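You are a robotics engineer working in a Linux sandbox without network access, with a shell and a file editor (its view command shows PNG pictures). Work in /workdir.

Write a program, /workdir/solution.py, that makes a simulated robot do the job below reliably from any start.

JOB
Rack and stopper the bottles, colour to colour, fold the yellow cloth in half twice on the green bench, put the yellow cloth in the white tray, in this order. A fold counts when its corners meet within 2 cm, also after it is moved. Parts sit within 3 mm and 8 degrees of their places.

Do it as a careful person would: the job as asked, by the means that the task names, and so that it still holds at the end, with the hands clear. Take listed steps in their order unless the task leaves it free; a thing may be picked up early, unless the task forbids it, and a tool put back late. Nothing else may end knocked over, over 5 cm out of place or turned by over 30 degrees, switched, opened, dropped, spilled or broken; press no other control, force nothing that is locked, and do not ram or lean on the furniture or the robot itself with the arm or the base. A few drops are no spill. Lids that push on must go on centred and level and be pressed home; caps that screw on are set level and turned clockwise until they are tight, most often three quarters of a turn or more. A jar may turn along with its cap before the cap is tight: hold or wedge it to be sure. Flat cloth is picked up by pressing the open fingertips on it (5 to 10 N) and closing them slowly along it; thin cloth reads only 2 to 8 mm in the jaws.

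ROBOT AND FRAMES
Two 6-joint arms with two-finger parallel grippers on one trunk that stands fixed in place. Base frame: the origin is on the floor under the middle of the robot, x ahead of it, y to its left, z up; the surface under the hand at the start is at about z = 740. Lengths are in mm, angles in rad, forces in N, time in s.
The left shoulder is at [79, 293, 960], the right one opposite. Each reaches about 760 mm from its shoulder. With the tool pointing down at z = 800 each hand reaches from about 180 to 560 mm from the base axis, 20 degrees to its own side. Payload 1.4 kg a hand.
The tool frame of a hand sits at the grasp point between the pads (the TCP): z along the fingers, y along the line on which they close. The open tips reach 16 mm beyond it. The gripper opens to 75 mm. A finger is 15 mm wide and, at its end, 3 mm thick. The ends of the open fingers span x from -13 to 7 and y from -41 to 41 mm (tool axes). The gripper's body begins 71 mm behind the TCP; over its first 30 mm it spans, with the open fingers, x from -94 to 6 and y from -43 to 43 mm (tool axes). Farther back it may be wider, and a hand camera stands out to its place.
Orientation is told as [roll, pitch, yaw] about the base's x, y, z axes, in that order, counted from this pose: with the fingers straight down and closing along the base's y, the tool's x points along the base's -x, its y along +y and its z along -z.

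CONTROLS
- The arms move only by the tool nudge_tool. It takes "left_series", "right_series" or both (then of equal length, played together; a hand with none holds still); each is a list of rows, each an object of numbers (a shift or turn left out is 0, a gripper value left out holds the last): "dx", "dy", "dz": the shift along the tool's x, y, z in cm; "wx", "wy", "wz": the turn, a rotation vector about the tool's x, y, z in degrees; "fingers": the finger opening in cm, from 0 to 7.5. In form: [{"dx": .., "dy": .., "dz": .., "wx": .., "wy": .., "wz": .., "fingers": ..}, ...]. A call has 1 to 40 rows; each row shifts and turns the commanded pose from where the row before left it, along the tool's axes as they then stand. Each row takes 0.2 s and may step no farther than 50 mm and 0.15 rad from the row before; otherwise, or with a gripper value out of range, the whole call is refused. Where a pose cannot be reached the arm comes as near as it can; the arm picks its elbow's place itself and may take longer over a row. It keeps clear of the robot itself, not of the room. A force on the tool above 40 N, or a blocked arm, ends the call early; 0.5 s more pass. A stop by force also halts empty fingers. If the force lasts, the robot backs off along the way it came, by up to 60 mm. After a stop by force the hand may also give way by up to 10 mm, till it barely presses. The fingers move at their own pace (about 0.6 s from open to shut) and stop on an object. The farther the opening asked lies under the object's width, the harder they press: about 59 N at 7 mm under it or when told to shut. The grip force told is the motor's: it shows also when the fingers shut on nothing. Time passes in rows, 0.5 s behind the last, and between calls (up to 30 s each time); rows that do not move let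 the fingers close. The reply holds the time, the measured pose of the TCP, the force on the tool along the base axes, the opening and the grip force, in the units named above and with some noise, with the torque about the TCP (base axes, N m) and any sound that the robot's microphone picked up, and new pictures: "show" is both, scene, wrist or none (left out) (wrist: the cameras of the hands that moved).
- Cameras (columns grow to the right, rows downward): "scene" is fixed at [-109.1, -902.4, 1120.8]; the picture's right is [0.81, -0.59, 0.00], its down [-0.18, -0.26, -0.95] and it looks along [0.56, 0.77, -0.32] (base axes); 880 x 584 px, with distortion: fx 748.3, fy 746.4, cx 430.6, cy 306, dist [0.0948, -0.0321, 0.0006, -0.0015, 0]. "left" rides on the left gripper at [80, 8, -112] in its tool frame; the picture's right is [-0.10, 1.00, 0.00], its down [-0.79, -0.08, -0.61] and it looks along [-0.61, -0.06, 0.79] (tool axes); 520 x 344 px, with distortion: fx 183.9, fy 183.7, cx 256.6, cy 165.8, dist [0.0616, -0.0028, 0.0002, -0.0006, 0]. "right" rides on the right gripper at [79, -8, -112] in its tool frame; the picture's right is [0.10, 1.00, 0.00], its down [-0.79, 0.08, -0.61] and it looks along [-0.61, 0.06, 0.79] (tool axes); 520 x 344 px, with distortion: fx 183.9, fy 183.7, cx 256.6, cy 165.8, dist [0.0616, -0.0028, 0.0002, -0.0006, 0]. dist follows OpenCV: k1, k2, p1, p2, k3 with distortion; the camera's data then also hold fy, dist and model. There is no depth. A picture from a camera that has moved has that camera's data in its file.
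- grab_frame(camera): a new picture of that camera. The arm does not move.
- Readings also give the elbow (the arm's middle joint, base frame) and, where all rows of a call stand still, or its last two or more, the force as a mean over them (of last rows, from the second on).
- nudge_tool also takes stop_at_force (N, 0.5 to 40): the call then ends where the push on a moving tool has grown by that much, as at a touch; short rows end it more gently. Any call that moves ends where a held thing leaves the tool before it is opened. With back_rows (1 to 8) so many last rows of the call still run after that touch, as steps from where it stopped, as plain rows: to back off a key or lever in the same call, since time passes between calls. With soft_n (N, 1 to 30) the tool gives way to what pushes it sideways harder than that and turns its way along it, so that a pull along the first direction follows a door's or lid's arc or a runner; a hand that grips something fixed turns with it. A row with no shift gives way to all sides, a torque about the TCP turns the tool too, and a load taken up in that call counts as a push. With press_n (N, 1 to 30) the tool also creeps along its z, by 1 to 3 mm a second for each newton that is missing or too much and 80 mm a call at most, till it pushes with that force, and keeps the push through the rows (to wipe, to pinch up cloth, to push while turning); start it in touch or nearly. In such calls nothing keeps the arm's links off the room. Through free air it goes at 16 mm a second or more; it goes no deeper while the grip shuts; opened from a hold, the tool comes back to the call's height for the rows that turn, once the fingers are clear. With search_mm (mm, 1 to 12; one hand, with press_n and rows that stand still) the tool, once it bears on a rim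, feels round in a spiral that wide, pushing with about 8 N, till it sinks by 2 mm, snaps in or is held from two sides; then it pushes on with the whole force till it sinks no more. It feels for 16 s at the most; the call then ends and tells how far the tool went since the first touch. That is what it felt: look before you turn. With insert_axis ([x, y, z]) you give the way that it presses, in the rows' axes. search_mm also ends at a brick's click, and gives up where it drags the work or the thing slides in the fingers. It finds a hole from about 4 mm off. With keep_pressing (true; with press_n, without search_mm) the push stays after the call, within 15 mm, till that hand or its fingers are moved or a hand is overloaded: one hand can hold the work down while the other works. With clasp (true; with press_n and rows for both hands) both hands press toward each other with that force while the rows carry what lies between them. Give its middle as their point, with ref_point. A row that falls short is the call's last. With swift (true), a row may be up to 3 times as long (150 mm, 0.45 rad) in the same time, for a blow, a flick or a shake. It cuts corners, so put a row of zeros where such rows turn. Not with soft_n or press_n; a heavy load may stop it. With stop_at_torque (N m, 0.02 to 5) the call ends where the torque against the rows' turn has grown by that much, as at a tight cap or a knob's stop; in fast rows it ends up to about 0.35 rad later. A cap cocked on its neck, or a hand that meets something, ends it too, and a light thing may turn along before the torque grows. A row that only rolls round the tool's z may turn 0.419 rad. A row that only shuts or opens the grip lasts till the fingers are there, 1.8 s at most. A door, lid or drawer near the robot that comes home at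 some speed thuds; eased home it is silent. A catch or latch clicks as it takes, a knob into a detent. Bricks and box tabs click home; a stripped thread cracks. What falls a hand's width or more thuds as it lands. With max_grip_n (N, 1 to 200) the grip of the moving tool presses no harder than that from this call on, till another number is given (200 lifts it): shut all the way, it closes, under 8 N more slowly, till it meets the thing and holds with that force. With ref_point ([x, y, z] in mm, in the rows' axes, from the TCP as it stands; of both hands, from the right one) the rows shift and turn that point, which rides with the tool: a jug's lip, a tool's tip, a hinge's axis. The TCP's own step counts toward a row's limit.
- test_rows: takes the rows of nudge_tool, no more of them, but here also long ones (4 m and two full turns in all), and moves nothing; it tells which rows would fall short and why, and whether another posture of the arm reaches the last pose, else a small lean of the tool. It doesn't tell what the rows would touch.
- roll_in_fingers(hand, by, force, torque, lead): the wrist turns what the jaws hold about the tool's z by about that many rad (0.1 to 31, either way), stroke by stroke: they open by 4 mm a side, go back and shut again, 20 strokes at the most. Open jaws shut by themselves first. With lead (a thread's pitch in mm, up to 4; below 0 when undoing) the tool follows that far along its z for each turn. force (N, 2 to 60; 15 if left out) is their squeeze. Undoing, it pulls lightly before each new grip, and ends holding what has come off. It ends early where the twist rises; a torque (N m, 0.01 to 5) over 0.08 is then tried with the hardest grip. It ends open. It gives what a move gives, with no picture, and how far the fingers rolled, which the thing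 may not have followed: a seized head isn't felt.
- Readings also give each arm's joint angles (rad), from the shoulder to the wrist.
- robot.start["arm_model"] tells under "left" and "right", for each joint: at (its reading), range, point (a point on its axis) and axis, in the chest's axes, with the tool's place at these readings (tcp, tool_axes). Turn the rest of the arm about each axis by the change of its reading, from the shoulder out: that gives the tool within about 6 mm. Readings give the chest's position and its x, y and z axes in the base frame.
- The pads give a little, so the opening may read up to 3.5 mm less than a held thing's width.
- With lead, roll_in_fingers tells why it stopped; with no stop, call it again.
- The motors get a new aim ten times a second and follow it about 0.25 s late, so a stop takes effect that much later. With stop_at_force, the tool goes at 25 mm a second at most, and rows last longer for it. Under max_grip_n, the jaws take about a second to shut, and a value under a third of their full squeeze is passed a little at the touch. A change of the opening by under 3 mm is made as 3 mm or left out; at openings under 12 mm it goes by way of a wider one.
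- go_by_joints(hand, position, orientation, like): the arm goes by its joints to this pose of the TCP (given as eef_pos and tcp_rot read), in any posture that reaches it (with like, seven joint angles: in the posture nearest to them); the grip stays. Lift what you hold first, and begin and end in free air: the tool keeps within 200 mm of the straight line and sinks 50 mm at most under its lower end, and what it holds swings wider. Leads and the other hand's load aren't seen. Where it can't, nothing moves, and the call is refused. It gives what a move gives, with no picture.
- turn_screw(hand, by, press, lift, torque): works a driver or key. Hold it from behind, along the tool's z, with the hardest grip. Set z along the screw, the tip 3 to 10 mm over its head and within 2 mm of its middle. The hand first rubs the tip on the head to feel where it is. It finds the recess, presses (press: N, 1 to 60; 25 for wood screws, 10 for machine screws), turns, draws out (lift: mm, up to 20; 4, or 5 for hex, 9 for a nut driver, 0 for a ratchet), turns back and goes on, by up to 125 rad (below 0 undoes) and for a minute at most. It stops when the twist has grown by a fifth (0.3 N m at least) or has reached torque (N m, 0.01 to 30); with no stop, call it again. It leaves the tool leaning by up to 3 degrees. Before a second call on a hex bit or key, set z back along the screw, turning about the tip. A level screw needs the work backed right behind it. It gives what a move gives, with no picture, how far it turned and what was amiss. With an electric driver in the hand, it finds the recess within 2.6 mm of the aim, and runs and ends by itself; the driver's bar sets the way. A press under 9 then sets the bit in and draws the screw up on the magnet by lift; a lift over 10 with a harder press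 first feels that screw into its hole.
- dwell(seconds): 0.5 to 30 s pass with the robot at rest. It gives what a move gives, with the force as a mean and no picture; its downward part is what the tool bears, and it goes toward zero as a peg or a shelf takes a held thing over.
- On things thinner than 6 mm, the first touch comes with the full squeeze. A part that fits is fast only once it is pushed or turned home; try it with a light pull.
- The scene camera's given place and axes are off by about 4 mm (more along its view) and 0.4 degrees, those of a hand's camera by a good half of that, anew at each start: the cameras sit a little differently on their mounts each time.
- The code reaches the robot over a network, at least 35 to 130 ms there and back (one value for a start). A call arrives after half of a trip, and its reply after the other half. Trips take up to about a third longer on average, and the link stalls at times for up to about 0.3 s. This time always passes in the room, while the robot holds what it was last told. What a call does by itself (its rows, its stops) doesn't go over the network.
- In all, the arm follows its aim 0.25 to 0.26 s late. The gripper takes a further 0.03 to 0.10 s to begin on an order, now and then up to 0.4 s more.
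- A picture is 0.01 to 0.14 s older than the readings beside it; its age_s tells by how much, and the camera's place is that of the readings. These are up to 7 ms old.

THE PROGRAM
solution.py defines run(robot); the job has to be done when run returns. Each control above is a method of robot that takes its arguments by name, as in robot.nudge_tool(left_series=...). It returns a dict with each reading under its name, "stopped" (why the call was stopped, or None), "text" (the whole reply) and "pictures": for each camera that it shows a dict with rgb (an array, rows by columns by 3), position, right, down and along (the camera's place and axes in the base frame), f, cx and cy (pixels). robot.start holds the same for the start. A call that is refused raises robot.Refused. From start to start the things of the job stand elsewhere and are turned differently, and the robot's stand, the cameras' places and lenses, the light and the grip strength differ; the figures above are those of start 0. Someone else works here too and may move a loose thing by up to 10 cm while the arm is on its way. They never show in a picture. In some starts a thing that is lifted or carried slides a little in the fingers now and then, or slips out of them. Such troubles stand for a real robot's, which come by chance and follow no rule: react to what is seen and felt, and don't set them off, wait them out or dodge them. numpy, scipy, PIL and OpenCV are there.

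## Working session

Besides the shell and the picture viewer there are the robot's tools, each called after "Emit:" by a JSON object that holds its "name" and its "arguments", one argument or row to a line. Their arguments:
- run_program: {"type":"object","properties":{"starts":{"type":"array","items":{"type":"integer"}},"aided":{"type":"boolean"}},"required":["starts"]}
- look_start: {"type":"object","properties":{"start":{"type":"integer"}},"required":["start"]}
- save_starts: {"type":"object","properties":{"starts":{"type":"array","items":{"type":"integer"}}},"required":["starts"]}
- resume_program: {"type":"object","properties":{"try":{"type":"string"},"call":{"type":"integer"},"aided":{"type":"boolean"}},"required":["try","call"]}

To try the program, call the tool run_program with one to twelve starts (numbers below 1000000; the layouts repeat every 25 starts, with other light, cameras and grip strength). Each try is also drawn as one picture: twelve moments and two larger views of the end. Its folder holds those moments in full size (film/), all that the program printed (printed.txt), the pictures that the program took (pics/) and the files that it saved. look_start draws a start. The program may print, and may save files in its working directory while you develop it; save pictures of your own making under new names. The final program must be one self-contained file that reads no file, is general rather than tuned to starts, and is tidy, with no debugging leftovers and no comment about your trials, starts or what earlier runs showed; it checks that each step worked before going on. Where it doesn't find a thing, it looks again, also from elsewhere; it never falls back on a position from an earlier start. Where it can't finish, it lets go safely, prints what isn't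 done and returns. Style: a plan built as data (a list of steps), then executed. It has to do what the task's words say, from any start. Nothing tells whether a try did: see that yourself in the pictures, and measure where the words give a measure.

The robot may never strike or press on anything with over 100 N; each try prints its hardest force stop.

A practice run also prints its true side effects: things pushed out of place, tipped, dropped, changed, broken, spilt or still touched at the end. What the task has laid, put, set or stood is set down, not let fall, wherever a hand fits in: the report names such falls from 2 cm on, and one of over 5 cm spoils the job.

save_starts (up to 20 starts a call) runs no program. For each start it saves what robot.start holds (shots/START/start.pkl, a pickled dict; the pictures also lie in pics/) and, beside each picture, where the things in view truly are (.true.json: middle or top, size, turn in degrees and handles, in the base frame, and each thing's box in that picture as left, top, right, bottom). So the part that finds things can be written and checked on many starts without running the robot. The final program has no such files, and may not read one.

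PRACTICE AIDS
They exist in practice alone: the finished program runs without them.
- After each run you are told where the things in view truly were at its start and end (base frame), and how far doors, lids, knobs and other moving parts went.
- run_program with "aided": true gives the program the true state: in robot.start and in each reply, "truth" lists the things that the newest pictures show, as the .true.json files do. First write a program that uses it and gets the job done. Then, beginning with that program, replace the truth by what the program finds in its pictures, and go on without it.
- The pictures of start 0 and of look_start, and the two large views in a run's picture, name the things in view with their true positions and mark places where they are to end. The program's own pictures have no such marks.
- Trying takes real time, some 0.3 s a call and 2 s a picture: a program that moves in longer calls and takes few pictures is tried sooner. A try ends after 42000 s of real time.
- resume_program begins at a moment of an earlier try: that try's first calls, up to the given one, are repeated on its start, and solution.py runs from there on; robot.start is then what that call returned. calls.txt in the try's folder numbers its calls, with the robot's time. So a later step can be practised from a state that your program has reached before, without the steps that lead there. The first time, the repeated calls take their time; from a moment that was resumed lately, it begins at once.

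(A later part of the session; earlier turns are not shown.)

```bash
cd /workdir/dev; cat m1_base.py m2_vision.py
```

```text
"""Rack and stopper three bottles, fold a cloth twice and lay it in a tray."""
from contextlib import suppress
from itertools import islice, product
from typing import Callable, NamedTuple

import cv2
import numpy as np
from scipy.ndimage import gaussian_filter1d, map_coordinates
from scipy.spatial.transform import Rotation

BENCH = 740.0
UP = np.array([0.0, 0.0, 1.0])
FINGERS_DOWN = np.diag([-1.0, 1.0, -1.0])
SIDES = ("left", "right")
COLOURS = ("red", "blue", "black")


class Trouble(Exception):
    """A step did not work out."""


# ---------------------------------------------------------------- geometry

def turn(vector):
    return cv2.Rodrigues(np.array(vector, float))[0]


def turn_of(matrix):
    return Rotation.from_matrix(matrix).as_rotvec()


def pose(position, axes=np.eye(3)):
    frame = np.eye(4)
    frame[:3, :3], frame[:3, 3] = axes, position
    return frame


def inverse(frame):
    return pose(-frame[:3, :3].T @ frame[:3, 3], frame[:3, :3].T)


def apply(frame, points):
    return np.asarray(points, float) @ frame[:3, :3].T + frame[:3, 3]


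def shifted(frame, shift, rotation=(0, 0, 0)):
    """The frame moved, and turned about its own origin, in the outer axes."""
    return pose(frame[:3, 3] + shift, turn(rotation) @ frame[:3, :3])


def gap(a, b):
    """Shift and turn that lead from frame a to frame b."""
    return np.r_[b[:3, 3] - a[:3, 3], turn_of(b[:3, :3] @ a[:3, :3].T)]


def unit(vectors):
    return vectors / np.maximum(np.linalg.norm(vectors, axis=-1, keepdims=True), 1e-9)


def bearing(vector):
    return float(np.degrees(np.arctan2(vector[1], vector[0])))


def aim(tilt, heading, roll=0.0):
    """Tool axes with the fingers leaning toward a heading and, by roll, to its left; they close across it."""
    return Rotation.from_euler("yxz", [-tilt, roll, heading], degrees=True).as_matrix() @ FINGERS_DOWN


def toward(heading):
    return np.array([np.cos(np.radians(heading)), np.sin(np.radians(heading))])


def circle(radius, height, angles):
    return np.c_[radius * np.cos(angles), radius * np.sin(angles), np.full(len(angles), height)]


def line(a, b, step=30.0, rows=None):
    """Poses from a to b, about a step apart, that ease in and out."""
    way = gap(a, b)
    length = max(np.linalg.norm(way[:3]), 300 * np.linalg.norm(way[3:]))
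    rows = rows or int(np.ceil(1.3 * length / step)) + 1
    time = np.arange(1, rows + 1) / rows
    share = 0.4 * time + 0.6 * time * time * (3 - 2 * time)
    return [shifted(a, s * way[:3], s * way[3:]) for s in share]


# ---------------------------------------------------------------- arms

class Arm:
    """One arm: its joints, what its readings are off by, and how it trails its command."""

    JOINTS = [0, 1, 3, 4, 5, 6]
    OFFSET, SAG, BASE, SLACK, MOUNT = slice(0, 6), slice(6, 9), slice(9, 15), slice(15, 21), slice(21, 27)
    SPREAD = np.r_[np.radians([1.5, 2, 2, 4, 2.5, 2.5]), np.radians([0.7, 0.7, 0.7]),
                   5, 5, 6, np.radians([0.7, 0.7, 0.3]),
                   1.2, 1.2, 1.2, np.radians([0.3, 0.3, 0.3]),
                   1.5, 1.5, 1.5, np.radians([0.2, 0.2, 0.2])]
    STIFFNESS = np.array([80e3, 80e3, 80e3, 40e3, 10e3, 10e3])
    FRICTION = np.radians([0.28, 0.75, 0.75, 0.55, 0.35, 0.35])

    def __init__(self, side, start):
        model = start["arm_model"][side]
        chest = pose(start["chest position"], np.array(start["chest axes"]).T)
        self.side = side
        self.home = np.array(model["at"])[self.JOINTS]
        self.range = np.array(model["range"])[self.JOINTS]
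        self.points = apply(chest, np.array(model["point"])[self.JOINTS])
        self.axes = unit(np.array(model["axis"])[self.JOINTS] @ chest[:3, :3].T)
        self.tool = chest @ pose(model["tcp"], Rotation.from_matrix(np.array(model["tool_axes"]).T).as_matrix())
        self.base = self.points[0]
        self.error = np.zeros(len(self.SPREAD))
        # The readings are nearly right in position in the middle of the reach, whatever the joints' offsets.
        middle = pose(self.base + [400, 0, -100], FINGERS_DOWN)
        self.trim = np.c_[self.jacobian(self.solve(middle, self.home)[0])[1][:3],
                          np.cross(np.eye(3), middle[:3, 3] - self.base).T]
        self.lag = np.array([-self.FRICTION, self.FRICTION])
        self.take(start)
        self.command = self.accepted = self.read
        self.lead = np.zeros(6)
        self.adrift = False
        self.push = self.push_wanted = 0.0
        self.load = None

    def take(self, reply):
        side = self.side
        self.q = np.array(reply[side + "_joint angles"])[self.JOINTS]
        self.read = pose(reply[side + "_eef_pos"],
                         Rotation.from_euler("xyz", reply[side + "_tcp_rot"]).as_matrix() @ FINGERS_DOWN)
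        self.q = self.solve(self.read, self.q)[0]
        self.width = reply[side + "_grip_width"]
        self.force = np.array(reply[side + "_contact_force"])

    def chain(self, q):
        """The tool's pose at these joint angles, and each joint's point and axis."""
        frame, points, axes = np.eye(4), [], []
        for point, axis, angle in zip(self.points, self.axes, q - self.home):
            points.append(frame[:3, :3] @ point + frame[:3, 3])
            axes.append(frame[:3, :3] @ axis)
            rotation = turn(axis * angle)
            frame = frame @ pose(point - rotation @ point, rotation)
        return frame @ self.tool, np.array(points), np.array(axes)

    def jacobian(self, q):
        tool, points, axes = self.chain(q)
        return tool, np.vstack([np.cross(axes, tool[:3, 3] - points).T, axes.T])

    def solve(self, goal, q):
        """Joint angles that read as this pose, and how far they fall short."""
        weight = np.array([1, 1, 1, 200, 200, 200])
        for _ in range(40):
            tool, jacobian = self.jacobian(q)
            miss = gap(tool, goal) * weight
            if np.linalg.norm(miss) < 0.02:
                break
            jacobian = jacobian * weight[:, None]
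            change = jacobian.T @ np.linalg.solve(jacobian @ jacobian.T + 20 * np.eye(6), miss)
            q = np.clip(q + change * min(1, 0.3 / np.abs(change).max()), *self.range.T)
        return q, np.linalg.norm(miss)

    def truly(self, q, error=None):
        """Where the tool truly is when the joints read q."""
        error = self.error if error is None else error
        tool, points, _ = self.chain(q)
        outward = unit((points[3] - self.base) * [1, 1, 0])
        levers = np.array([(points[3] - points[1]) / 400, (points[2] - points[3]) / 250,
                           (points[3] - tool[:3, 3]) / 150]) @ outward
        sag = np.r_[0, levers * error[self.SAG], 0, 0]
        tool = self.chain(q + error[self.OFFSET] + sag)[0]
        base, slack = error[self.BASE], error[self.SLACK]
        trim = self.trim @ np.r_[error[self.OFFSET], base[3:]]
        tool = pose(self.base + base[:3] - trim, turn(base[3:])) @ pose(-self.base) @ tool
        return shifted(tool, slack[:3], slack[3:])

    @property
    def pose(self):
        return self.truly(self.q)

    def joints_for(self, goal, q=None):
        """Joint readings at which the tool truly has this pose, and how far they fall short."""
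        q, miss = self.q if q is None else q, 0.0
        for _ in range(3):
            q, miss = self.solve(self.chain(q)[0] @ inverse(self.truly(q)) @ goal, q)
        return q, miss

    def room(self, goal):
        """How far, in degrees, the joints stay from their limits and from a stretched elbow."""
        seed = self.home.copy()
        seed[0] = self.axes[0, 2] * np.radians(self.heading_to(goal[:3, 3]))
        q, miss = self.joints_for(goal, seed)
        if miss > 1:
            return -miss
        return float(np.degrees(min(np.min(q - self.range[:, 0]), np.min(self.range[:, 1] - q), q[2] - 0.35)))

    def least_tilt(self, poses_for):
        """The steepest lean of the fingers at which the arm reaches all the poses."""
        for tilt in range(10, 50, 5):
            if all(self.room(goal) > 14 for goal in poses_for(tilt)):
                return tilt
        raise Trouble(f"the work is out of the {self.side} arm's reach")

    def heading_to(self, point):
        return bearing(np.asarray(point)[:2] - self.base[:2])

    def rows_to(self, postures, leads):
        """Rows for nudge_tool that command these postures, with the push changing evenly to the one wanted."""
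        rows, command = [], self.command
        pushes = np.linspace(self.push, self.push_wanted, len(postures) + 1)[1:]
        self.push = self.push_wanted
        for q, lead, push in zip(postures, leads, pushes):
            goal = self.chain(q + lead - push * self.jacobian(q)[1][2] / self.STIFFNESS)[0]
            step = inverse(command) @ goal
            shift, rotation = step[:3, 3], turn_of(step[:3, :3])
            excess = max(np.linalg.norm(shift) / 49, np.linalg.norm(rotation) / 0.147, 1)
            shift, rotation = shift / excess, rotation / excess
            command = command @ pose(shift, turn(rotation))
            rows.append(dict(zip(("dx", "dy", "dz", "wx", "wy", "wz"),
                                 map(float, np.r_[shift / 10, np.degrees(rotation)]))))
        self.command = command
        return rows

    def plan(self, path):
        """Postures along a path, each with the lead that makes up for the joints' friction."""
        postures, leads, q, lead = [], [], self.q, self.lead
        for goal in path:
            last, (q, miss) = q, self.joints_for(goal, q)
            if miss > 2 or q[2] < min(0.45, last[2]):
                raise Trouble(f"the {self.side} arm cannot reach {goal[:3, 3].round()}")
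            share = np.minimum(np.abs(q - last) / np.radians(0.15), 1)
            lead = lead + share * (np.where(q > last, self.lag[1], self.lag[0]) - lead)
            postures.append(q)
            leads.append(lead)
        return postures, leads

    def stretch(self):
        """How far each joint's command lies beyond its reading."""
        return self.solve(self.command, self.q)[0] - self.q

    def learn(self, motion):
        """Note how the joints trailed in a free move that ended with this motion."""
        if self.adrift:
            self.command, self.adrift = self.chain(self.q + self.lead)[0], False
        stretch = self.stretch()
        for joint in np.flatnonzero(np.abs(motion) > np.radians(0.4)):
            way = int(motion[joint] > 0)
            change = np.clip(stretch[joint] - self.lag[way, joint], -0.012, 0.012)
            self.lag[way, joint] += 0.5 * change
            self.lag[1 - way, joint] += 0.15 * change


# ---------------------------------------------------------------- pictures

FINGER_TIP = np.array([[6, 0, 16], [6, 3, 16], [-8, 0, 16], [6, 8, -15], [6, 0, -15], [-24, 0, -15]])
FINGER_ROOT = np.array([[6, 8, -15], [6, 0, -15], [-24, 0, -15], [6, 24, -50], [6, 27, -66], [6, 0, -66],
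                        [-88, 0, -66]])
PALM = np.array([[8, -64, -60], [8, 64, -60], [8, -45, -105], [8, 45, -105], [-30, -45, -150], [-30, 45, -150]])
EDGE_WEIGHTS = {"red": (1, -0.6, -0.6), "blue": (-1, -0.1, 0.8), "black": (-0.4, -0.4, -0.3),
                "white": (1.5, -1.6, 0.1), "yellow": (1, -0.3, -0.7)}
BENCH_COLOUR = np.array([127.0, 150.0, 135.0])
WORK_AREA = np.array([[220.0, -700.0], [730.0, 620.0]])


def in_work_area(points):
    return np.all((points[:, :2] > WORK_AREA[0]) & (points[:, :2] < WORK_AREA[1]), axis=1)


def ramp(values, low, high):
    return np.clip((values - low) / (high - low), 0, 1)


def sample(image, pixels):
    return map_coordinates(image, [pixels[..., 1], pixels[..., 0]], order=1, mode="nearest")


class View:
    """A picture, the pose of its camera and what of it the grippers hide."""

    def __init__(self, picture, gains=1.0):
        axes = np.column_stack([picture["right"], picture["down"], picture["along"]])
        self.given = pose(picture["position"], Rotation.from_matrix(axes).as_matrix())
        self.camera = self.given
        self.focal = np.array([picture["f"], picture.get("fy", picture["f"])])
        self.centre = np.array([picture["cx"], picture["cy"]])
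        self.distortion = np.array(picture.get("dist", np.zeros(5)), float)
        self.rgb = self.balanced(np.asarray(picture["rgb"]), gains)
        self.hidden = np.zeros(self.rgb.shape[:2], np.uint8)
        red, green, blue = cv2.GaussianBlur(self.rgb, (0, 0), 0.6).transpose(2, 0, 1)
        total = red + green + blue + 30
        self.shares = {
            "red": ramp((red - np.maximum(green, blue) - abs(green - blue)) / total, 0.05, 0.13),
            "blue": ramp((blue - np.maximum(red, green)) / total, 0.025, 0.08),
            "yellow": ramp((np.minimum(red, green) - blue) / total, 0.07, 0.13) * (red > 0.95 * green),
        }
        plain = 1 - np.maximum(self.shares["red"], self.shares["blue"])
        self.shares["black"] = ramp(np.maximum(np.maximum(red, green), blue), 95, 73) * plain
        self.shares["green"] = ramp((green - np.maximum(red, blue)) / total, 0.005, 0.02)
        self.shares["white"] = (ramp((green - red) / total, 0.038, 0.018) * ramp(green, 70, 100)
                                * plain * (1 - self.shares["yellow"]))
        self.shares["glass"] = (ramp((blue - red) / total, -0.002, 0.008) * ramp(green, 100, 130)
                                * plain * (1 - self.shares["green"]))

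    @staticmethod
    def balanced(rgb, gains):
        """The picture with its brightness and colour cast set by the green bench; what is overexposed stays white."""
        red, green, blue = (rgb * gains).transpose(2, 0, 1)
        bench = (green > 1.09 * red) & (green > 1.03 * blue) & (green > 70)
        if bench.mean() > 0.02:
            gains = np.clip(BENCH_COLOUR / np.median(rgb[bench], axis=0), 0.7 * gains, 1.45 * gains)
        return np.minimum(rgb * gains, 250 * np.min(gains)).astype(np.float32)

    @property
    def eye(self):
        return self.camera[:3, 3]

    def project(self, points, camera=None):
        camera = self.camera if camera is None else camera
        local = (np.asarray(points, float) - camera[:3, 3]) @ camera[:3, :3]
        depth = np.maximum(local[..., 2], 1.0)
        x, y = local[..., 0] / depth, local[..., 1] / depth
        k1, k2, p1, p2, k3 = self.distortion
        square = np.minimum(x * x + y * y, 4.0)
        radial = 1 + square * (k1 + square * (k2 + square * k3))
        return np.stack([x * radial + 2 * p1 * x * y + p2 * (square + 2 * x * x),
                         y * radial + 2 * p2 * x * y + p1 * (square + 2 * y * y)], -1) * self.focal + self.centre

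    def rays(self, pixels):
        matrix = np.array([[self.focal[0], 0, self.centre[0]], [0, self.focal[1], self.centre[1]], [0, 0, 1]])
        flat = cv2.undistortPoints(np.asarray(pixels, float).reshape(-1, 1, 2), matrix, self.distortion)
        return np.c_[flat.reshape(-1, 2), np.ones(len(flat))] @ self.camera[:3, :3].T

    def on_plane(self, pixels, height):
        rays = self.rays(pixels)
< truncated lines 332-339 >
...illConvexPoly(self.hidden, hull, 1)
            cv2.polylines(self.hidden, [hull], True, 1, 2 * margin)

    def hide_gripper(self, tool, width, margin=2):
        for hull in (FINGER_TIP, FINGER_ROOT):
            for side in (-1, 1):
                self.hide(apply(tool, (hull + [0, width / 2, 0]) * [1, side, 1]), margin)
        self.hide(apply(tool, PALM), margin)

    def shows(self, pixels):
        size = np.array(self.hidden.shape[::-1])
        inside = np.all((pixels > 2) & (pixels < size - 3), axis=-1)
        cells = np.clip(pixels, 0, size - 1).round().astype(int)
        return inside & (self.hidden[cells[..., 1], cells[..., 0]] == 0)

    def edges(self, colour, points, inward, reach):
        """Look across an outline for the colour's edge: its pixels, normals and where there was one."""
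        pixels = self.project(points)
        along = unit(self.project(points + 0.2 * np.cross(inward, unit(points - self.eye))) - pixels)
        normals = along[:, ::-1] * [-1, 1]
        normals *= np.sign(np.sum((self.project(points + 0.2 * inward) - pixels) * normals, 1))[:, None]
        steps = np.arange(-reach - 1.5, reach + 1.51, 0.25)
        across = pixels[:, None] + steps[None, :, None] * normals[:, None]
        image = self.rgb @ np.array(EDGE_WEIGHTS[colour], np.float32)
        profile = sum(sample(image, across + k * along[:, None]) for k in (-1, 0, 1)) / 3
        slope = 4 * gaussian_filter1d(profile, 2.6, axis=1, order=1, mode="nearest")
        best, each = np.argmax(slope[:, 6:-6], 1) + 6, np.arange(len(points))
        before, peak, after = slope[each, best - 1], slope[each, best], slope[each, best + 1]
        offset = steps[best] + 0.125 * np.clip((before - after) / np.minimum(before - 2 * peak + after, -1e-6), -1, 1)
        found = pixels + offset[:, None] * normals
        sharp = (peak > (3.5 if colour == "white" else 6)) & (peak >= before) & (peak >= after)
        coloured = sample(self.shares[colour], found + 1.5 * normals) > 0.25
        return found, normals, sharp & coloured & self.shows(found)

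    def cloth_rim(self, height=BENCH + 2):
        """The rim of the yellow patches on the bench, and where it is the cloth's own and not cut off."""
        patch = cv2.morphologyEx(((self.shares["yellow"] > 0.5) & (self.hidden == 0)).astype(np.uint8),
                                 cv2.MORPH_OPEN, np.ones((2, 2)))
        blind = cv2.dilate(self.hidden, np.ones((7, 7)), borderValue=1)
        points, own = [np.zeros((0, 3))], [np.zeros(0, bool)]
        for contour in cv2.findContours(patch, cv2.RETR_EXTERNAL, cv2.CHAIN_APPROX_NONE)[0]:
            if cv2.contourArea(contour) > 150:
                rim = self.on_plane(contour[:, 0], height)
                if np.mean(in_work_area(rim)) > 0.8:
                    points.append(rim)
                    own.append(blind[contour[:, 0, 1], contour[:, 0, 0]] == 0)
        return np.vstack(points), np.concatenate(own)

    def cloth_corner(self, rim, own, diagonal):
        """The pixel of the cloth's corner that lies farthest along this diagonal; None if it is not in sight."""
        tip = rim[np.argmax(rim[:, :2] @ diagonal)]
        distance = np.linalg.norm(rim - tip, axis=1)
        if not own[distance < 15].all() or np.linalg.norm(tip - self.eye) > 3.5 * (self.eye[2] - BENCH):
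            return None
        across, normals, offsets = np.cross(UP, np.r_[diagonal, 0]), [], []
        for side in (-1, 1):
            leg = rim[own & (distance > 10) & (distance < 40) & (side * (rim - tip) @ across > 0)]
            if len(leg) < 4:
                return None
            along = unit(np.mean(leg - tip, axis=0))
            points, inward = tip + np.arange(6, 40, 2)[:, None] * along, side * np.cross(UP, along)
            pixels, sides, good = self.edges("yellow", points, np.tile(inward, (len(points), 1)), 3)
            good &= sample(self.shares["green"], pixels - 4 * sides) > 0.4
            if good.sum() < 7:
                return None
            found = self.on_plane(pixels[good], tip[2])[:, :2].astype(np.float32)
            dx, dy, x, y = cv2.fitLine(found, cv2.DIST_HUBER, 0, 0.01, 0.01).ravel()
            normals.append([-dy, dx])
            offsets.append(dx * y - dy * x)
        if abs(np.linalg.det(normals)) < 0.7:
            return None
        corner = np.r_[np.linalg.solve(normals, offsets), tip[2]]
        return self.project(corner) if np.linalg.norm(corner - tip) < 12 else None


def colour_gains(picture):
    """The gains that give the bench, the greenest wide thing in the work area, its usual colour."""
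    rgb = cv2.GaussianBlur(np.asarray(picture["rgb"], np.float32), (0, 0), 1.5)
    rows, columns = np.nonzero(rgb[..., 1] > 60)
    colours = rgb[rows, columns][in_work_area(View(picture).on_plane(np.c_[columns, rows], BENCH))]
    greenness = colours[:, 1] / np.maximum(colours[:, 0], 1.06 * colours[:, 2])
    return BENCH_COLOUR / np.median(colours[greenness > np.percentile(greenness, 90) - 0.06], axis=0)


# ---------------------------------------------------------------- things

RING_OUTER, RING_INNER, RING_FLOOR, RING_TOP = 28.8, 23.35, 10.0, 26.0
BOTTLE_RADIUS, BAND_LOW, BAND_HIGH, BOTTLE_SHOULDER, BOTTLE_TOP, NECK_RADIUS = 22.3, 20.0, 30.1, 42.0, 78.0, 8.5
HEAD_RADIUS, HEAD_LOW, HEAD_HIGH, STOPPER_TOP = 8.25, 13.4, 28.2, 42.0
TRAY_HALF, TRAY_RIM, TRAY_FLOOR = np.array([135.0, 120.0]), 24.0, 4.0
DIAGONALS = {"near right": (-1, -1), "far right": (1, -1), "far left": (1, 1), "near left": (-1, 1)}


class Thing:
    """A rigid thing on the bench; place is the x, y, z of its foot and its turn about z, lean how it has fallen."""

    SOLIDS = {"ring": [(RING_OUTER, RING_TOP)], "stopper": [(HEAD_RADIUS, HEAD_HIGH), (2.5, STOPPER_TOP)],
              "bottle": [(BOTTLE_RADIUS, BOTTLE_SHOULDER), (NECK_RADIUS, BOTTLE_TOP)], "tray": []}
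    LEVEL = {"ring": RING_TOP, "bottle": 25.0, "stopper": 21.0, "tray": 15.0}
    GLASS = {"bottle": [(15.0, 46.0), (6.0, 68.0)], "stopper": [(4.0, 3.0), (4.0, 9.0), (0.5, 38.0)]}

    def __init__(self, kind, colour):
        self.kind, self.colour = kind, colour
        self.name = f"{colour} {kind}"
        self.place = np.array([0, 0, BENCH + (TRAY_FLOOR if kind in ("bottle", "stopper") else 0), 0.0])
        self.lean = np.eye(3)
        self.known = self.seen = self.held = self.fallen = False
        self.seat = self.guest = None
        self.sightings = 0
        self.failed_holds = []

    @property
    def foot(self):
        return self.place[:3].copy()

    @property
    def frame(self):
        return pose(self.place[:3], turn(UP * self.place[3]) @ self.lean)

    def underside(self, frame):
        """The height of its lowest point in this frame."""
        radius, top = self.SOLIDS[self.kind][0]
        return frame[2, 3] + min(top * frame[2, 2], 0) - radius * np.hypot(*frame[:2, 2])

    def outline(self, eye):
        """Points on the edges of its colour as seen from eye, and the way into the colour, in its frame."""
        return joined(self.tray_edges(eye) if self.kind == "tray" else self.round_edges(eye), eye)

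    def round_edges(self, eye):
        distance, toward = np.hypot(eye[0], eye[1]), np.arctan2(eye[1], eye[0])
        angles = np.radians(np.arange(-176, 180, 16 if self.kind == "stopper" else 8))
        facing = np.cos(angles)

        def arc(radius, height, where, outward, upward):
            radial = circle(1, 0, toward + angles[where])
            return radial * radius + UP * height, np.cross(UP, radial), outward * radial + upward * UP

        def flanks(radius, low, high):
            half = np.arccos(min(radius / distance, 1))
            radial = circle(1, 0, toward + np.repeat([-half, half], 4))
            return radial * radius + np.tile(np.linspace(low + 3, high - 3, 4), 2)[:, None] * UP, UP, -radial

        if self.kind == "bottle":
            near = facing > BOTTLE_RADIUS / distance + 0.12
            return [arc(BOTTLE_RADIUS, BAND_LOW, near, 0, 1), arc(BOTTLE_RADIUS, BAND_HIGH, near, 0, -1)]
        if self.kind == "stopper":
            return [arc(HEAD_RADIUS, HEAD_LOW, facing > HEAD_RADIUS / distance + 0.1, -1, 1),
                    arc(HEAD_RADIUS, HEAD_HIGH, (facing < 0) & (facing > -0.8), -1, -1),
                    flanks(HEAD_RADIUS, HEAD_LOW, HEAD_HIGH)]
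        near = facing - RING_OUTER / distance
        pieces = [arc(RING_OUTER, RING_FLOOR, near > 0.05, -1, 1), arc(RING_OUTER, RING_TOP, near < -0.05, -1, -1)]
        if distance > 2.5 * RING_OUTER:
            pieces.append(flanks(RING_OUTER, RING_FLOOR, RING_TOP))
        if self.guest is None:
            for height, other in ((RING_TOP, RING_FLOOR), (RING_FLOOR, RING_TOP)):
                rim = circle(RING_INNER, height, toward + angles)
                through = eye + (rim - eye) * (other - eye[2]) / (height - eye[2])
                pieces.append(arc(RING_INNER, height, np.hypot(*through.T[:2]) < RING_INNER - 1.5, 1, 0))
        return pieces

    @staticmethod
    def tray_edges(eye):
        pieces = []
        for axis in (0, 1):
            for side in (-1, 1):
                outward, along = side * np.eye(3)[axis], np.eye(3)[1 - axis]
                stations = np.linspace(-1, 1, 16)[:, None] * (TRAY_HALF[1 - axis] - 20)
                if eye @ outward - TRAY_HALF[axis] < 0.35 * eye[2]:
                    pieces.append((outward * TRAY_HALF[axis] + stations * along + UP * TRAY_RIM, along, -outward))
        return pieces

    def hides(self, points, eye, frame=None, margin=0.7):
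        """Which of these points lie behind it."""
        back = inverse(self.frame if frame is None else frame)
        eye, covered = apply(back, eye), np.zeros(len(points), bool)
        rays = apply(back, points) - eye
        square = np.sum(rays[:, :2] ** 2, 1) + 1e-9
        nearest = -(rays[:, :2] @ eye[:2]) / square
        miss = np.sum((eye[:2] + nearest[:, None] * rays[:, :2]) ** 2, 1)
        for radius, top in self.SOLIDS[self.kind]:
            half = np.sqrt(np.maximum((radius + margin) ** 2 - miss, 0) / square)
            enter, leave = np.maximum(nearest - half, 0), np.minimum(nearest + half, 1)
            heights = eye[2] + np.array([enter, leave]) * rays[:, 2]
            covered |= (enter < leave) & (heights.min(0) < top + margin) & (heights.max(0) > 0)
        return covered


class Load:
    """A thing in the fingers and its pose in the tool frame."""

    def __init__(self, thing, frame):
        self.thing, self.frame = thing, frame
        self.cover = np.diag(np.square([0.5, 0.5, 0.5, 0.008, 0.012, 0.008]))
        self.seen = self.slid = False


def finger_outline(width, eye):
    """Points on the outline of both fingertips in the tool frame, and the way into the fingers."""
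    depths, pieces = np.linspace(12, -6, 7), []
    edges = [(np.c_[np.full(7, 6.7), np.linspace(2.8, 6.0, 7), depths], (0, 0.15, -1), (0, -1, 0)),
             (np.c_[np.linspace(-8.0, -22.2, 7), np.zeros(7), depths], (-0.7, 0, -1), (0, 1, 0)),
             (np.array([[5.7, 1.2, 16], [5.7, 1.8, 16]]), (0, 1, 0), (-1, 0, 0))]
    for points, along, hint in edges:
        for mirror in np.array([[1, 1, 1], [1, -1, 1]]):
            pieces.append(((points + [0, width / 2, 0]) * mirror, along * mirror, hint * mirror))
    return joined(pieces, eye)


def joined(pieces, eye):
    """One outline from pieces of points, their direction and a hint at the inner side."""
    points, along, hint = (np.vstack([np.broadcast_to(piece[k], piece[0].shape) for piece in pieces])
                           for k in range(3))
    inward = unit(np.cross(along, points - eye))
    return points, inward * np.sign(np.sum(inward * hint, 1))[:, None]


def match(view, thing, points, inward, shifts, least=0.6):
    """How well the outline, moved by each shift, parts the thing's colour from the rest; 0 to 1."""
    if len(points) < 4:
        return np.zeros(len(shifts))
    depth = max(9.0 if thing.kind == "tray" else 2.2, 1.3 * np.linalg.norm(points.mean(0) - view.eye) / view.focal[0])
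    inner, outer = (view.project(points + side * depth * inward + shifts[:, None]) for side in (1, -1))
    shown = view.shows(inner) & view.shows(outer)
    share = view.shares[thing.colour]
    contrast = (sample(share, inner) * (1 - sample(share, outer))) * shown
    return contrast.sum(1) / np.maximum(shown.sum(1), least * len(points))


def likeness(views, thing, middle, shifts):
    """How well the pictures show the thing's colour and its glass, with its middle in this pose and so shifted."""
    frame, scores = middle @ pose(-UP * thing.LEVEL[thing.kind]), []
    for view in views:
        eye = apply(inverse(frame), view.eye)
        points, inward = thing.outline(eye)
        facing = np.arctan2(eye[1], eye[0]) + np.array([-1.1, 0, 1.1])
        glass = apply(frame, np.vstack([circle(*ring, facing) for ring in thing.GLASS[thing.kind]]))
        scores.append(match(view, thing, apply(frame, points), inward @ frame[:3, :3].T, shifts)
                      * (0.6 + 0.4 * sample(view.shares["glass"], view.project(glass + shifts[:, None])).mean(1)))
    return np.mean(scores, axis=0)


def best_pose(views, thing, spot):
    """The frame near a spot that fits the pictures best, standing or lying rather than leaning, and its score."""
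    def placed(middle, reach, step):
        shifts = np.vstack([grid(reach, step) + UP * rise for rise in np.arange(-reach, reach + step / 2, step)])
        slanting = abs(middle[2, 2]) * np.hypot(*middle[:2, 2])
        scores = likeness(views, thing, middle, shifts) - slanting * (0.6 if thing.kind == "stopper" else 0.1)
        scores *= thing.underside(middle @ pose(-UP * thing.LEVEL[thing.kind])) + shifts[:, 2] > BENCH - 6
        return scores.max(), shifted(middle, shifts[scores.argmax()])

    def best(choices, count):
        return sorted(choices, key=lambda choice: -choice[0])[:count]

    leans = [turn(UP * way) @ turn([0, lean, 0]) for lean in np.radians(np.arange(0, 120, 15))
             for way in np.linspace(0, 2 * np.pi, 1 + int(22 * np.sin(lean)), endpoint=False)]
    choices = best([placed(pose(np.r_[spot, BENCH + 27], lean), 24, 3) for lean in leans], 6)
    for angle, count in ((0.12, 2), (0.06, 1), (0.03, 1)):
        choices = best([placed(middle @ pose([0, 0, 0], turn(angle * way)), 2, 1)
                        for _, middle in choices for way in grid(1, 1)], count)
    return choices[0][1] @ pose(-UP * thing.LEVEL[thing.kind]), choices[0][0]


def filled(view, frame):
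    """Whether a tray in this place would show no bench on its floor."""
    pixels = view.project(apply(frame, grid(1, 0.2) * [*TRAY_HALF - 25, 0]))
    pixels = pixels[view.shows(pixels)]
    return len(pixels) > 50 and np.mean(sample(view.shares["white"] + view.shares["yellow"], pixels) > 0.5) > 0.93


def grid(reach, step):
    steps = np.arange(-reach, reach + step / 2, step)
    x, y = np.meshgrid(steps, steps)
    return np.c_[x.ravel(), y.ravel(), np.zeros(x.size)]
```

```bash
cd /workdir/dev; cat m3_world.py m4_motion.py
```

```text
# ---------------------------------------------------------------- the world as estimated

class World:
    """A Kalman filter over the arms' errors and the things' places, fed by the hands' pictures."""

    EDGE_NOISE = 0.45

    def __init__(self, arms, pictures):
        self.arms = arms
        self.gains = {arm: colour_gains(pictures[side]) for side, arm in arms.items()}
        self.things = {thing.name: thing for thing in
                       [Thing(kind, colour) for kind in ("ring", "bottle", "stopper") for colour in COLOURS]
                       + [Thing("tray", "white")]}
        self.corners = [Thing("corner", name) for name in DIAGONALS]
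        landmarks = list(self.things.values()) + self.corners
        self.state = np.concatenate([arm.error for arm in arms.values()] + [thing.place for thing in landmarks])
        self.cover = np.eye(len(self.state))
        self.slots, start = {}, 0
        for arm in arms.values():
            slot = self.slots[arm] = np.arange(start, start + len(arm.error))
            arm.error = self.state[start:slot[-1] + 1]
            self.cover[slot, slot] = arm.SPREAD ** 2
            start += len(slot)
        for thing in landmarks:
            self.slots[thing] = np.arange(start, start + 4)
            thing.place = self.state[start:start + 4]
            start += 4
        self.last = {arm: arm.read for arm in arms.values()}
        self.mounted = set()
        self.cloth_edge = self.cloth_rim = self.flat_size = None
        self.forget_cloth()

    def __getitem__(self, name):
        return self.things[name]

    def put(self, thing, place, spread, height_spread=0.3):
        """Forget what was known of a thing's place and assume this one."""
        slot = self.slots[thing]
        thing.place[:len(place)] = place
        self.cover[slot, :] = self.cover[:, slot] = 0
        self.cover[slot, slot] = np.square([spread, spread, height_spread, 0.3])
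        thing.known = True

    def unseat(self, thing):
        """The thing is not where it was put; it may have fallen."""
        if thing.seat is not None:
            thing.seat.guest, thing.seat = None, None
        thing.known, thing.fallen = False, True

    def lay(self, thing, frame, spread):
        """Assume that the thing rests in this frame; if that is nearly upright, it stands."""
        middle = UP * thing.LEVEL[thing.kind]
        thing.fallen = frame[2, 2] < np.cos(np.radians(13))
        thing.lean = frame[:3, :3] if thing.fallen else np.eye(3)
        self.put(thing, np.r_[apply(frame, middle) - thing.lean @ middle, 0], spread, spread)

    def age(self, arm):
        """The play in an arm changes as it moves; things may creep a little."""
        way = gap(self.last[arm], arm.read)
        self.last[arm] = arm.read
        kept = 0.99 * np.exp(-(np.linalg.norm(way[:3]) + 200 * np.linalg.norm(way[3:])) / 120)
        slot = self.slots[arm][arm.SLACK]
        self.state[slot] *= kept
        self.cover[slot, :] *= kept
        self.cover[:, slot] *= kept
        self.cover[slot, slot] += (1 - kept ** 2) * arm.SPREAD[arm.SLACK] ** 2
        for thing in list(self.things.values()) + self.corners:
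            slot = self.slots[thing][:2]
            self.cover[slot, slot] += (0.1 if thing.seat is None else 0.3) ** 2

    @staticmethod
    def camera(arm, view, error=None):
        mount = (arm.error if error is None else error)[arm.MOUNT]
        return arm.truly(arm.q, error) @ shifted(inverse(arm.read) @ view.given, mount[:3], mount[3:])

    def slopes(self, arm, place_of):
        """How a pose that depends on the arm's errors changes with the state."""
        here, slopes = place_of(arm.error), np.zeros((6, len(self.state)))
        for k, spread in enumerate(arm.SPREAD):
            error = arm.error.copy()
            error[k] += 0.01 * spread
            slopes[:, self.slots[arm][k]] = gap(here, place_of(error)) / (0.01 * spread)
        return slopes

    @staticmethod
    def pixel_slopes(view, points, normals):
        """How the pixels of these points move along the normals as the points move."""
        pixels = view.project(points)
        return np.column_stack([np.sum((view.project(points + 0.01 * axis) - pixels) * normals, 1) / 0.01
                                for axis in np.eye(3)])

    def linearise(self, view, camera_slopes, thing, local, pixels, normals):
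        points = apply(thing.frame, local)
        pull = self.pixel_slopes(view, points, normals)
        slopes = -np.c_[pull, np.cross(points - view.eye, pull)] @ camera_slopes
        slopes[:, self.slots[thing]] += np.c_[pull, np.cross(points - thing.foot, pull)[:, 2]]
        return slopes, np.sum((pixels - view.project(points)) * normals, 1)

    def correct(self, prior, slopes, misses, noise):
        """One Gauss-Newton step from the prior state; returns the covariance that it leaves."""
        slopes, misses = slopes / noise[:, None], misses / noise
        cover = np.linalg.solve(np.eye(len(prior)) + self.cover @ slopes.T @ slopes, self.cover)
        self.state[:] = prior + cover @ slopes.T @ (misses + slopes @ (self.state - prior))
        return (cover + cover.T) / 2

    def touch(self, arm, point, height, noise=1.0):
        """Take in that this point of the tool rests at a known height."""
        self.age(arm)
        slopes = self.slopes(arm, lambda error: arm.truly(arm.q, error) @ pose(point))[2:3]
        miss = np.array([height - apply(arm.pose, point)[2]])
        self.cover = self.correct(self.state.copy(), slopes, miss, np.array([noise]))

    def outline(self, view, thing, frame=None):
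        """The thing's outline in the base frame, without what other things hide."""
        frame = thing.frame if frame is None else frame
        local, inward = thing.outline(apply(inverse(frame), view.eye))
        points = apply(frame, local)
        clear = np.ones(len(points), bool)
        for other in self.things.values():
            if other is not thing and other.known and not other.held and other is not thing.seat:
                clear &= ~other.hides(points, view.eye)
        for arm in self.arms.values():
            if arm.load and arm.load.thing is not thing:
                clear &= ~arm.load.thing.hides(points, view.eye, arm.pose @ arm.load.frame)
        return points[clear], inward[clear] @ frame[:3, :3].T

    def search_near(self, view, thing, reach):
        """The best place near the one assumed, its score, and what share of the outline is in sight."""
        points, inward = self.outline(view, thing)
        shown = np.sum(view.shows(view.project(points)))
        if shown < (10 if thing.kind == "stopper" else 18):
            return thing.place, 0.0, 0.0
        shifts = grid(reach, max(1.0, reach / 12))
        scores = match(view, thing, points, inward, shifts, 0.8 * shown / len(points))
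        best = np.argmax(scores - 0.1 * np.linalg.norm(shifts, axis=1) / reach)
        whole = len(thing.outline(apply(inverse(thing.frame), view.eye))[0])
        return thing.place + np.r_[shifts[best], 0], scores[best], shown / whole

    def search_all(self, view, thing):
        """The best place anywhere on the bench, and its score."""
        rows, columns = np.nonzero((view.shares[thing.colour] > 0.6) & (view.hidden == 0))
        best = (thing.place.copy(), 0.0)
        if len(rows) < 8:
            return best
        spots = view.on_plane(np.c_[columns, rows], thing.place[2] + thing.LEVEL[thing.kind])[:, :2]
        spots = spots[in_work_area(spots)]
        tray = thing.kind == "tray"
        spots = spots[np.linalg.norm(spots - view.eye[:2], axis=1) < 450]
        if thing.known:
            spots = spots[np.linalg.norm(spots - thing.place[:2], axis=1) < (330 if tray else 160)]
        cells, counts = np.unique(np.round(spots / (70 if tray else 30)), axis=0, return_counts=True)
        shifts = grid(36, 4) if tray else grid(30, 1.5)
        for cell in cells[counts >= (60 if tray else 4)]:
            for angle in np.radians(np.arange(-90, 90, 6)) if tray else [0.0]:
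                frame = pose(np.r_[cell * (70 if tray else 30), thing.place[2]], turn(UP * angle))
                local, inward = thing.outline(apply(inverse(frame), view.eye))
                pick = slice(None, None, 1 if thing.kind == "stopper" else 2)
                scores = match(view, thing, apply(frame, local[pick]), inward[pick] @ frame[:3, :3].T, shifts,
                               0.9 if tray else 0.6)
                for other in self.things.values():
                    rides = thing.kind == "ring" and other.seat is not None
                    if other is not thing and other.known and not (other.held or rides) and other.colour == thing.colour:
                        apart = other.SOLIDS[other.kind][0][0] + thing.SOLIDS[thing.kind][0][0] + 6
                        scores[np.linalg.norm((frame[:3, 3] + shifts - other.foot)[:, :2], axis=1) < apart] = 0
                frame = shifted(frame, shifts[scores.argmax()])
                if scores.max() > best[1] and (not tray or filled(view, frame)):
                    best = np.r_[frame[:3, 3], angle], scores.max()
        return best

    def stray_spots(self, views, thing, expected):
        """Where the pictures show the thing's colour and no known thing accounts for it; the likeliest first."""
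        spots, areas = [], []
        for view in views:
            pixels = np.argwhere((view.shares[thing.colour] > 0.6) & (view.hidden == 0))[:, ::-1]
            pixels = np.vstack([pixels, view.centre])
            points = view.on_plane(pixels, BENCH + 1.7 * thing.SOLIDS[thing.kind][0][0])
            distance = np.linalg.norm(points - view.eye, axis=1)
            stray = in_work_area(points) & (distance < 380)
            for other in self.things.values():
                if other is not thing and other.known:
                    stray &= ~other.hides(view.on_plane(pixels, BENCH), view.eye, margin=4)
            spots.append(points[stray, :2])
            areas.append(np.square(distance[stray] / view.focal[0]))
        spots, areas = np.vstack(spots), np.concatenate(areas)
        areas *= np.exp(-np.linalg.norm(spots - expected, axis=1) / 100)
        while len(spots):
            cells, index = np.unique(np.round(spots / 20), axis=0, return_inverse=True)
            spot = 20 * cells[np.bincount(index.ravel(), areas).argmax()]
            near = np.linalg.norm(spots - spot, axis=1) < 30
            yield np.average(spots[near], axis=0, weights=areas[near])
            spots, areas = spots[~near], areas[~near]

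    def sight(self, view, thing, camera_slopes):
        """Where the picture roughly shows the thing, or None; a thing that was moved is placed anew."""
        if thing.known:
            level = np.array([[0, 0, thing.LEVEL[thing.kind]]] * 2)
            pull = self.pixel_slopes(view, apply(thing.frame, level), np.eye(2))
            slopes = self.linearise(view, camera_slopes, thing, level, np.zeros((2, 2)), np.eye(2))[0]
            slopes = np.linalg.pinv(pull[:, :2], 1e-3) @ slopes
            doubt = np.sqrt(np.linalg.eigvalsh(slopes @ self.cover @ slopes.T)[-1])
            place, score, in_sight = self.search_near(view, thing, np.clip(3 * doubt + 2, 4, 45))
            if score > 0.45:
                return place
            if in_sight < 0.6 or thing.seat is not None:
                return None
        if thing.fallen or thing.kind in ("bottle", "stopper") and not self[thing.colour + " ring"].known:
            return None
        place, score = self.search_all(view, thing)
        if score < 0.62:
            return None
        moved = thing.known and thing.kind in ("bottle", "stopper")
        thing.sightings = 0
        self.put(thing, place, 100, 2.0 if moved else 0.3)
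        while thing.guest:
            thing = thing.guest
            self.put(thing, np.r_[place[:2], thing.place[2]], 3)
        return place

    def observe(self, arm, picture, kinds=("ring", "bottle", "stopper")):
        """Take in a picture of this arm's camera and return its view."""
        self.age(arm)
        view = View(picture, self.gains[arm])
        if arm not in self.mounted and arm.width > 70:
            self.find_mount(arm, view)
        view.camera = self.camera(arm, view)
        view.hide_gripper(arm.pose, arm.width)
        for other in self.arms.values():
            if other is not arm:
                view.hide_gripper(other.pose, other.width, 6)
        camera_slopes = self.slopes(arm, lambda error: self.camera(arm, view, error))
        sighted = {}
        for thing in self.things.values():
            thing.seen = False
            place = self.sight(view, thing, camera_slopes) if thing.kind in kinds and not thing.held else None
            if place is not None:
                level = np.array([[0, 0, thing.LEVEL[thing.kind]]] * 2)
                sighted[thing] = level, view.project(level @ thing.lean.T + place[:3]), np.eye(2)
        prior, cover = self.state.copy(), self.cover
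        for reaches in ((0, 0), (0, 0), (3, 9), (2, 5), (1.5, 3), (1.5, 2)):
            rows = []
            for thing, rough in sighted.items():
                reach = reaches[thing.kind == "tray"]
                marks = self.marks(view, thing, reach) if reach else rough
                thing.seen = marks is not None
                if thing.seen:
                    slopes, misses = self.linearise(view, camera_slopes, thing, *marks)
                    noise = self.EDGE_NOISE * np.hypot(1, 4 * misses / reach) if reach else np.full(2, 1.5)
                    rows.append((slopes, misses, noise * (1.5 if thing.kind == "tray" else 1)))
            if not rows:
                self.state[:], cover = prior, self.cover
                break
            slopes, misses, noise = (np.concatenate(part) for part in zip(*rows))
            cover = self.correct(prior, slopes, misses, noise)
            view.camera = self.camera(arm, view)
        self.cover = cover
        view.camera = self.camera(arm, view)
        for thing in sighted:
            thing.sightings += thing.seen
        if "corner" in kinds:
            self.find_corners(arm, view, camera_slopes)
        if arm.load:
            self.find_load(arm, view)
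        return view

    def forget_cloth(self, heights=(2, 2, 2, 2)):
        """The cloth has been handled: its corners lie elsewhere, about this high over the bench."""
        for corner, height in zip(self.corners, heights):
            corner.known, corner.sightings, corner.place[2] = False, 0, BENCH + height
            corner.rest = height

    @property
    def cloth(self):
        """The x and y of the cloth's corners: near right, far right, far left, near left."""
        return np.array([corner.place[:2] for corner in self.corners])

    @property
    def cloth_known(self):
        return all(corner.known for corner in self.corners)

    def find_corners(self, arm, view, camera_slopes):
        """Take in the corners of the cloth that the picture shows; if it was moved, start anew."""
        rim, own = view.cloth_rim()
        found = {}
        for corner, diagonal in zip(self.corners, DIAGONALS.values()):
            pixel = view.cloth_corner(rim, own, diagonal) if len(rim) else None
            corner.seen = pixel is not None
            if corner.seen:
                found[corner] = pixel

        def rows(corner):
            slopes, misses = self.linearise(view, camera_slopes, corner, np.zeros((2, 3)), found[corner], np.eye(2))
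            blur = (0.4 + 0.15 * corner.rest) * view.focal[0] / np.linalg.norm(corner.foot - view.eye)
            return slopes, misses, np.full(2, np.hypot(0.5, blur))

        for corner in found:
            if corner.known:
                slopes, misses, noise = rows(corner)
                if misses @ np.linalg.solve(slopes @ self.cover @ slopes.T + np.diag(noise ** 2), misses) > 30:
                    self.forget_cloth([each.rest for each in self.corners])
        for corner, pixel in found.items():
            if not corner.known:
                self.put(corner, view.on_plane([pixel], BENCH + corner.rest)[0], 100, 1.5 + 0.4 * corner.rest)
            corner.sightings += 1
        prior, cover = self.state.copy(), self.cover
        for _ in range(3 if found else 0):
            cover = self.correct(prior, *(np.concatenate(part) for part in zip(*map(rows, found))))
            view.camera = self.camera(arm, view)
        self.cover = cover

    def find_mount(self, arm, view):
        """Tell from the fingertips in its picture how the camera sits on the hand."""
        prior, slot = self.state.copy(), self.slots[arm][arm.MOUNT]
        for reach in (6.0, 4.0, 2.0, 1.5):
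            view.camera = inverse(arm.pose) @ self.camera(arm, view)
            points, inward = finger_outline(arm.width, view.eye)
            pixels, normals, good = view.edges("black", points, inward, reach)
            pull = self.pixel_slopes(view, points, normals)
            slopes = np.zeros((len(points), len(prior)))
            slopes[:, slot] = -np.c_[pull, np.cross(points - view.eye, pull)]
            misses = np.sum((pixels - view.project(points)) * normals, 1)
            noise = np.where(good, 0.4, 1e3) * np.sqrt(1 + (misses / (0.4 * reach)) ** 2)
            cover = self.correct(prior, slopes, misses, noise)
        if np.mean(good & (np.abs(misses) < 0.5)) > 0.8:
            self.cover = cover
            self.mounted.add(arm)
        else:
            self.state[:] = prior

    def find_load(self, arm, view):
        """Measure how the held thing sits in the fingers; it may have slid."""
        load, tool = arm.load, arm.pose
        thing, middle = load.thing, UP * load.thing.LEVEL[load.thing.kind]
        centred, best = load.frame @ pose(middle), None
        shifts = grid(12, 0.75)[:, [0, 2, 1]]
        for swing in np.radians([0, -8, 8, -16, 16, -25, 25]):
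            frame = shifted(centred, 0, [0, swing, 0])
            points, inward = self.outline(view, thing, tool @ frame @ pose(-middle))
            if len(points):
                scores = match(view, thing, points, inward, shifts @ tool[:3, :3].T)
                scores -= 0.012 * np.linalg.norm(shifts, axis=1) + 0.4 * abs(swing)
                if best is None or scores.max() > best[0]:
                    best = scores.max(), shifted(frame, shifts[scores.argmax()])
        load.seen = load.slid = False
        if best is None or best[0] < 0.25:
            return
        downward = np.r_[tool[2, :3] * [1, 0, 1], 0, 0, 0]
        loose = np.diag(np.square([1, 0.3, 1, 0.005, 0.08, 0.005])) + 4 ** 2 * np.outer(downward, downward)
        for cover in (load.cover + 1e-4 * loose, load.cover + loose):
            frame = best[1]
            for reach in (2.5, 1.5, 1.5, 1.5):
                marks = self.marks(view, thing, reach, tool @ frame @ pose(-middle))
                if marks is None:
                    break
                points = apply(tool @ frame, marks[0] - middle)
                pull = self.pixel_slopes(view, points, marks[2]) @ tool[:3, :3]
                slopes = np.c_[pull, np.cross((marks[0] - middle) @ frame[:3, :3].T, pull)]
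                misses = np.sum((marks[1] - view.project(points)) * marks[2], 1)
                noise = self.EDGE_NOISE * np.sqrt(1 + (misses / (0.25 * reach)) ** 2)
                weighted = slopes / noise[:, None]
                after = np.linalg.inv(np.linalg.inv(cover) + weighted.T @ weighted)
                change = after @ weighted.T @ ((misses + slopes @ gap(centred, frame)) / noise)
                frame = shifted(centred, change[:3], change[3:])
            load.seen = marks is not None
            if load.seen and (load.slid or change @ np.linalg.solve(cover, change) < 9):
                load.frame, load.cover = frame @ pose(-middle), after + np.diag(np.square([0.15] * 3 + [0.003] * 3))
                return
            load.slid = True

    def marks(self, view, thing, reach, frame=None):
        """The edges found for a thing: points in its frame, pixels and normals; None if too few."""
        frame = thing.frame if frame is None else frame
        points, inward = self.outline(view, thing, frame)
        shown = view.shows(view.project(points))
        if shown.sum() < 6:
            return None
        pixels, normals, good = view.edges(thing.colour, points[shown], inward[shown], reach)
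        if good.sum() < max(6, 0.45 * shown.sum()):
            return None
        return apply(inverse(frame), points[shown][good]), pixels[good], normals[good]


# ---------------------------------------------------------------- moving and looking

class Cell:
    """The robot with its two arms and what it knows of the bench."""

    def __init__(self, robot):
        self.robot = robot
        self.arms = {side: Arm(side, robot.start) for side in SIDES}
        self.left, self.right = self.arms["left"], self.arms["right"]
        self.world = World(self.arms, robot.start["pictures"])
        self.reply = robot.start

    def send(self, rows, **options):
        """Play the rows of each arm to their end."""
        try:
            self.reply = self.robot.nudge_tool(**{arm.side + "_series": series for arm, series in rows.items()},
                                               **options)
        except self.robot.Refused as refusal:
            for arm in rows:
                arm.command = arm.accepted
            raise Trouble(f"a move was refused ({refusal})") from refusal
        for arm in self.arms.values():
            arm.take(self.reply)
        astray = any(np.linalg.norm(gap(arm.read, arm.command)[:3]) > 60 + 3 * arm.push for arm in rows)
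        failure = self.reply["stopped"] or (astray or "out of reach" in self.reply["text"]) and "a move fell short"
        for arm in rows:
            if failure:
                arm.command, arm.lead, arm.adrift = arm.read, np.zeros(6), True
                arm.push = arm.push_wanted = 0.0
            arm.accepted = arm.command
        if failure:
            raise Trouble(failure)

    def glide(self, paths, fingers=None, free=True, **options):
        """Lead the tools along paths of equal length, one pose to a row."""
        plans = {arm: arm.plan(path) for arm, path in paths.items()}
        starts = {arm: arm.q for arm in paths}
        count = len(next(iter(paths.values())))
        for first in range(0, count, 40):
            rows = {}
            for arm, (postures, leads) in plans.items():
                rows[arm] = arm.rows_to(postures[first:first + 40], leads[first:first + 40])
                arm.lead = leads[first + len(rows[arm]) - 1]
                if fingers is not None:
                    rows[arm][0]["fingers"] = fingers / 10
            self.send(rows, **options)
        for arm, (postures, _) in plans.items():
            if free:
                arm.learn(postures[-1] - (postures[-4] if count > 3 else starts[arm]))

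    def move_both(self, goals, step=30.0, rows=None, **options):
        rows = rows or max(len(line(arm.pose, goal, step)) for arm, goal in goals.items())
        self.glide({arm: line(arm.pose, goal, rows=rows) for arm, goal in goals.items()}, **options)

    def park(self, *arms):
        """Lift these hands and take them to their own sides, out of the way."""
        for arm in arms:
            self.rise(arm, BENCH + 170)
        self.move_both({arm: pose([arm.base[0] + 250, 1.05 * arm.base[1], BENCH + 200], aim(15, 0)) for arm in arms},
                       step=40, fingers=75)

    def move(self, arm, *goals, step=30.0, **options):
        path = [arm.pose]
        for goal in goals:
            path += line(path[-1], goal, step)
        self.glide({arm: path[1:]}, **options)

    def land(self, arm, goal, step):
        """Come down on a pose by the same way every time, so that the joints trail alike; returns the upward force."""
        aside = 5 * np.cross(UP, unit((goal[:3, 3] - arm.base) * [1, 1, 0]))
        self.move(arm, shifted(goal, UP * 18 + aside), shifted(goal, UP * 10.8), goal, step=step, free=False)
        force = arm.force[2]
        self.steady(arm)
        return force

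    def steady(self, arm):
        """Take the strain off the joints, so that they do not creep on."""
        arm.lead = arm.lag.mean(0)
        self.send({arm: arm.rows_to([arm.q], [arm.lead])})

    def grip(self, arms, opening, rows=2, **options):
        self.send({arm: [{"fingers": opening / 10}] + [{}] * rows for arm in arms}, **options)

    def look(self, arm, kinds=("ring", "bottle", "stopper")):
        return self.look_both([arm], kinds)[0]

    def look_both(self, arms, kinds):
        self.send({arm: [{}] for arm in arms}, show="wrist")
        return [self.world.observe(arm, self.reply["pictures"][arm.side], kinds) for arm in arms]

    def push(self, arms, force):
        """Press down with this force from where the tools are."""
        for arm in arms:
            arm.push_wanted = force
        count = 3 + int(max(abs(force - arm.push) for arm in arms) / 4)
        self.send({arm: arm.rows_to([arm.q] * count, [arm.lead] * count) for arm in arms})

    def trace(self, stations, step=10.0, **options):
        """Lead the tools at an even pace through stations, each a pose for every arm."""
        paths = {arm: [arm.pose] for arm in stations[0]}
        for station in stations:
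            ways = {arm: gap(paths[arm][-1], goal) for arm, goal in station.items()}
            length = max(max(np.linalg.norm(way[:3]), 200 * np.linalg.norm(way[3:])) for way in ways.values())
            shares = np.linspace(0, 1, max(2, int(np.ceil(length / step))) + 1)[1:]
            for arm, way in ways.items():
                paths[arm] += [shifted(paths[arm][-1], share * way[:3], share * way[3:]) for share in shares]
        self.glide({arm: path[1:] for arm, path in paths.items()}, **options)

    def rise(self, arm, height, **options):
        """Go up to this height of the tool, if it is lower; at full reach, draw back on the way."""
        goal = shifted(arm.pose, UP * (height - arm.pose[2, 3]))
        if arm.pose[2, 3] < height - 3:
            outward = unit((goal[:3, 3] - arm.base) * [1, 1, 0])
            for _ in range(8):
                if arm.room(goal) < 10:
                    goal = shifted(goal, -5 * outward, 0.06 * np.cross(outward, UP))
            self.move(arm, goal, **options)
```

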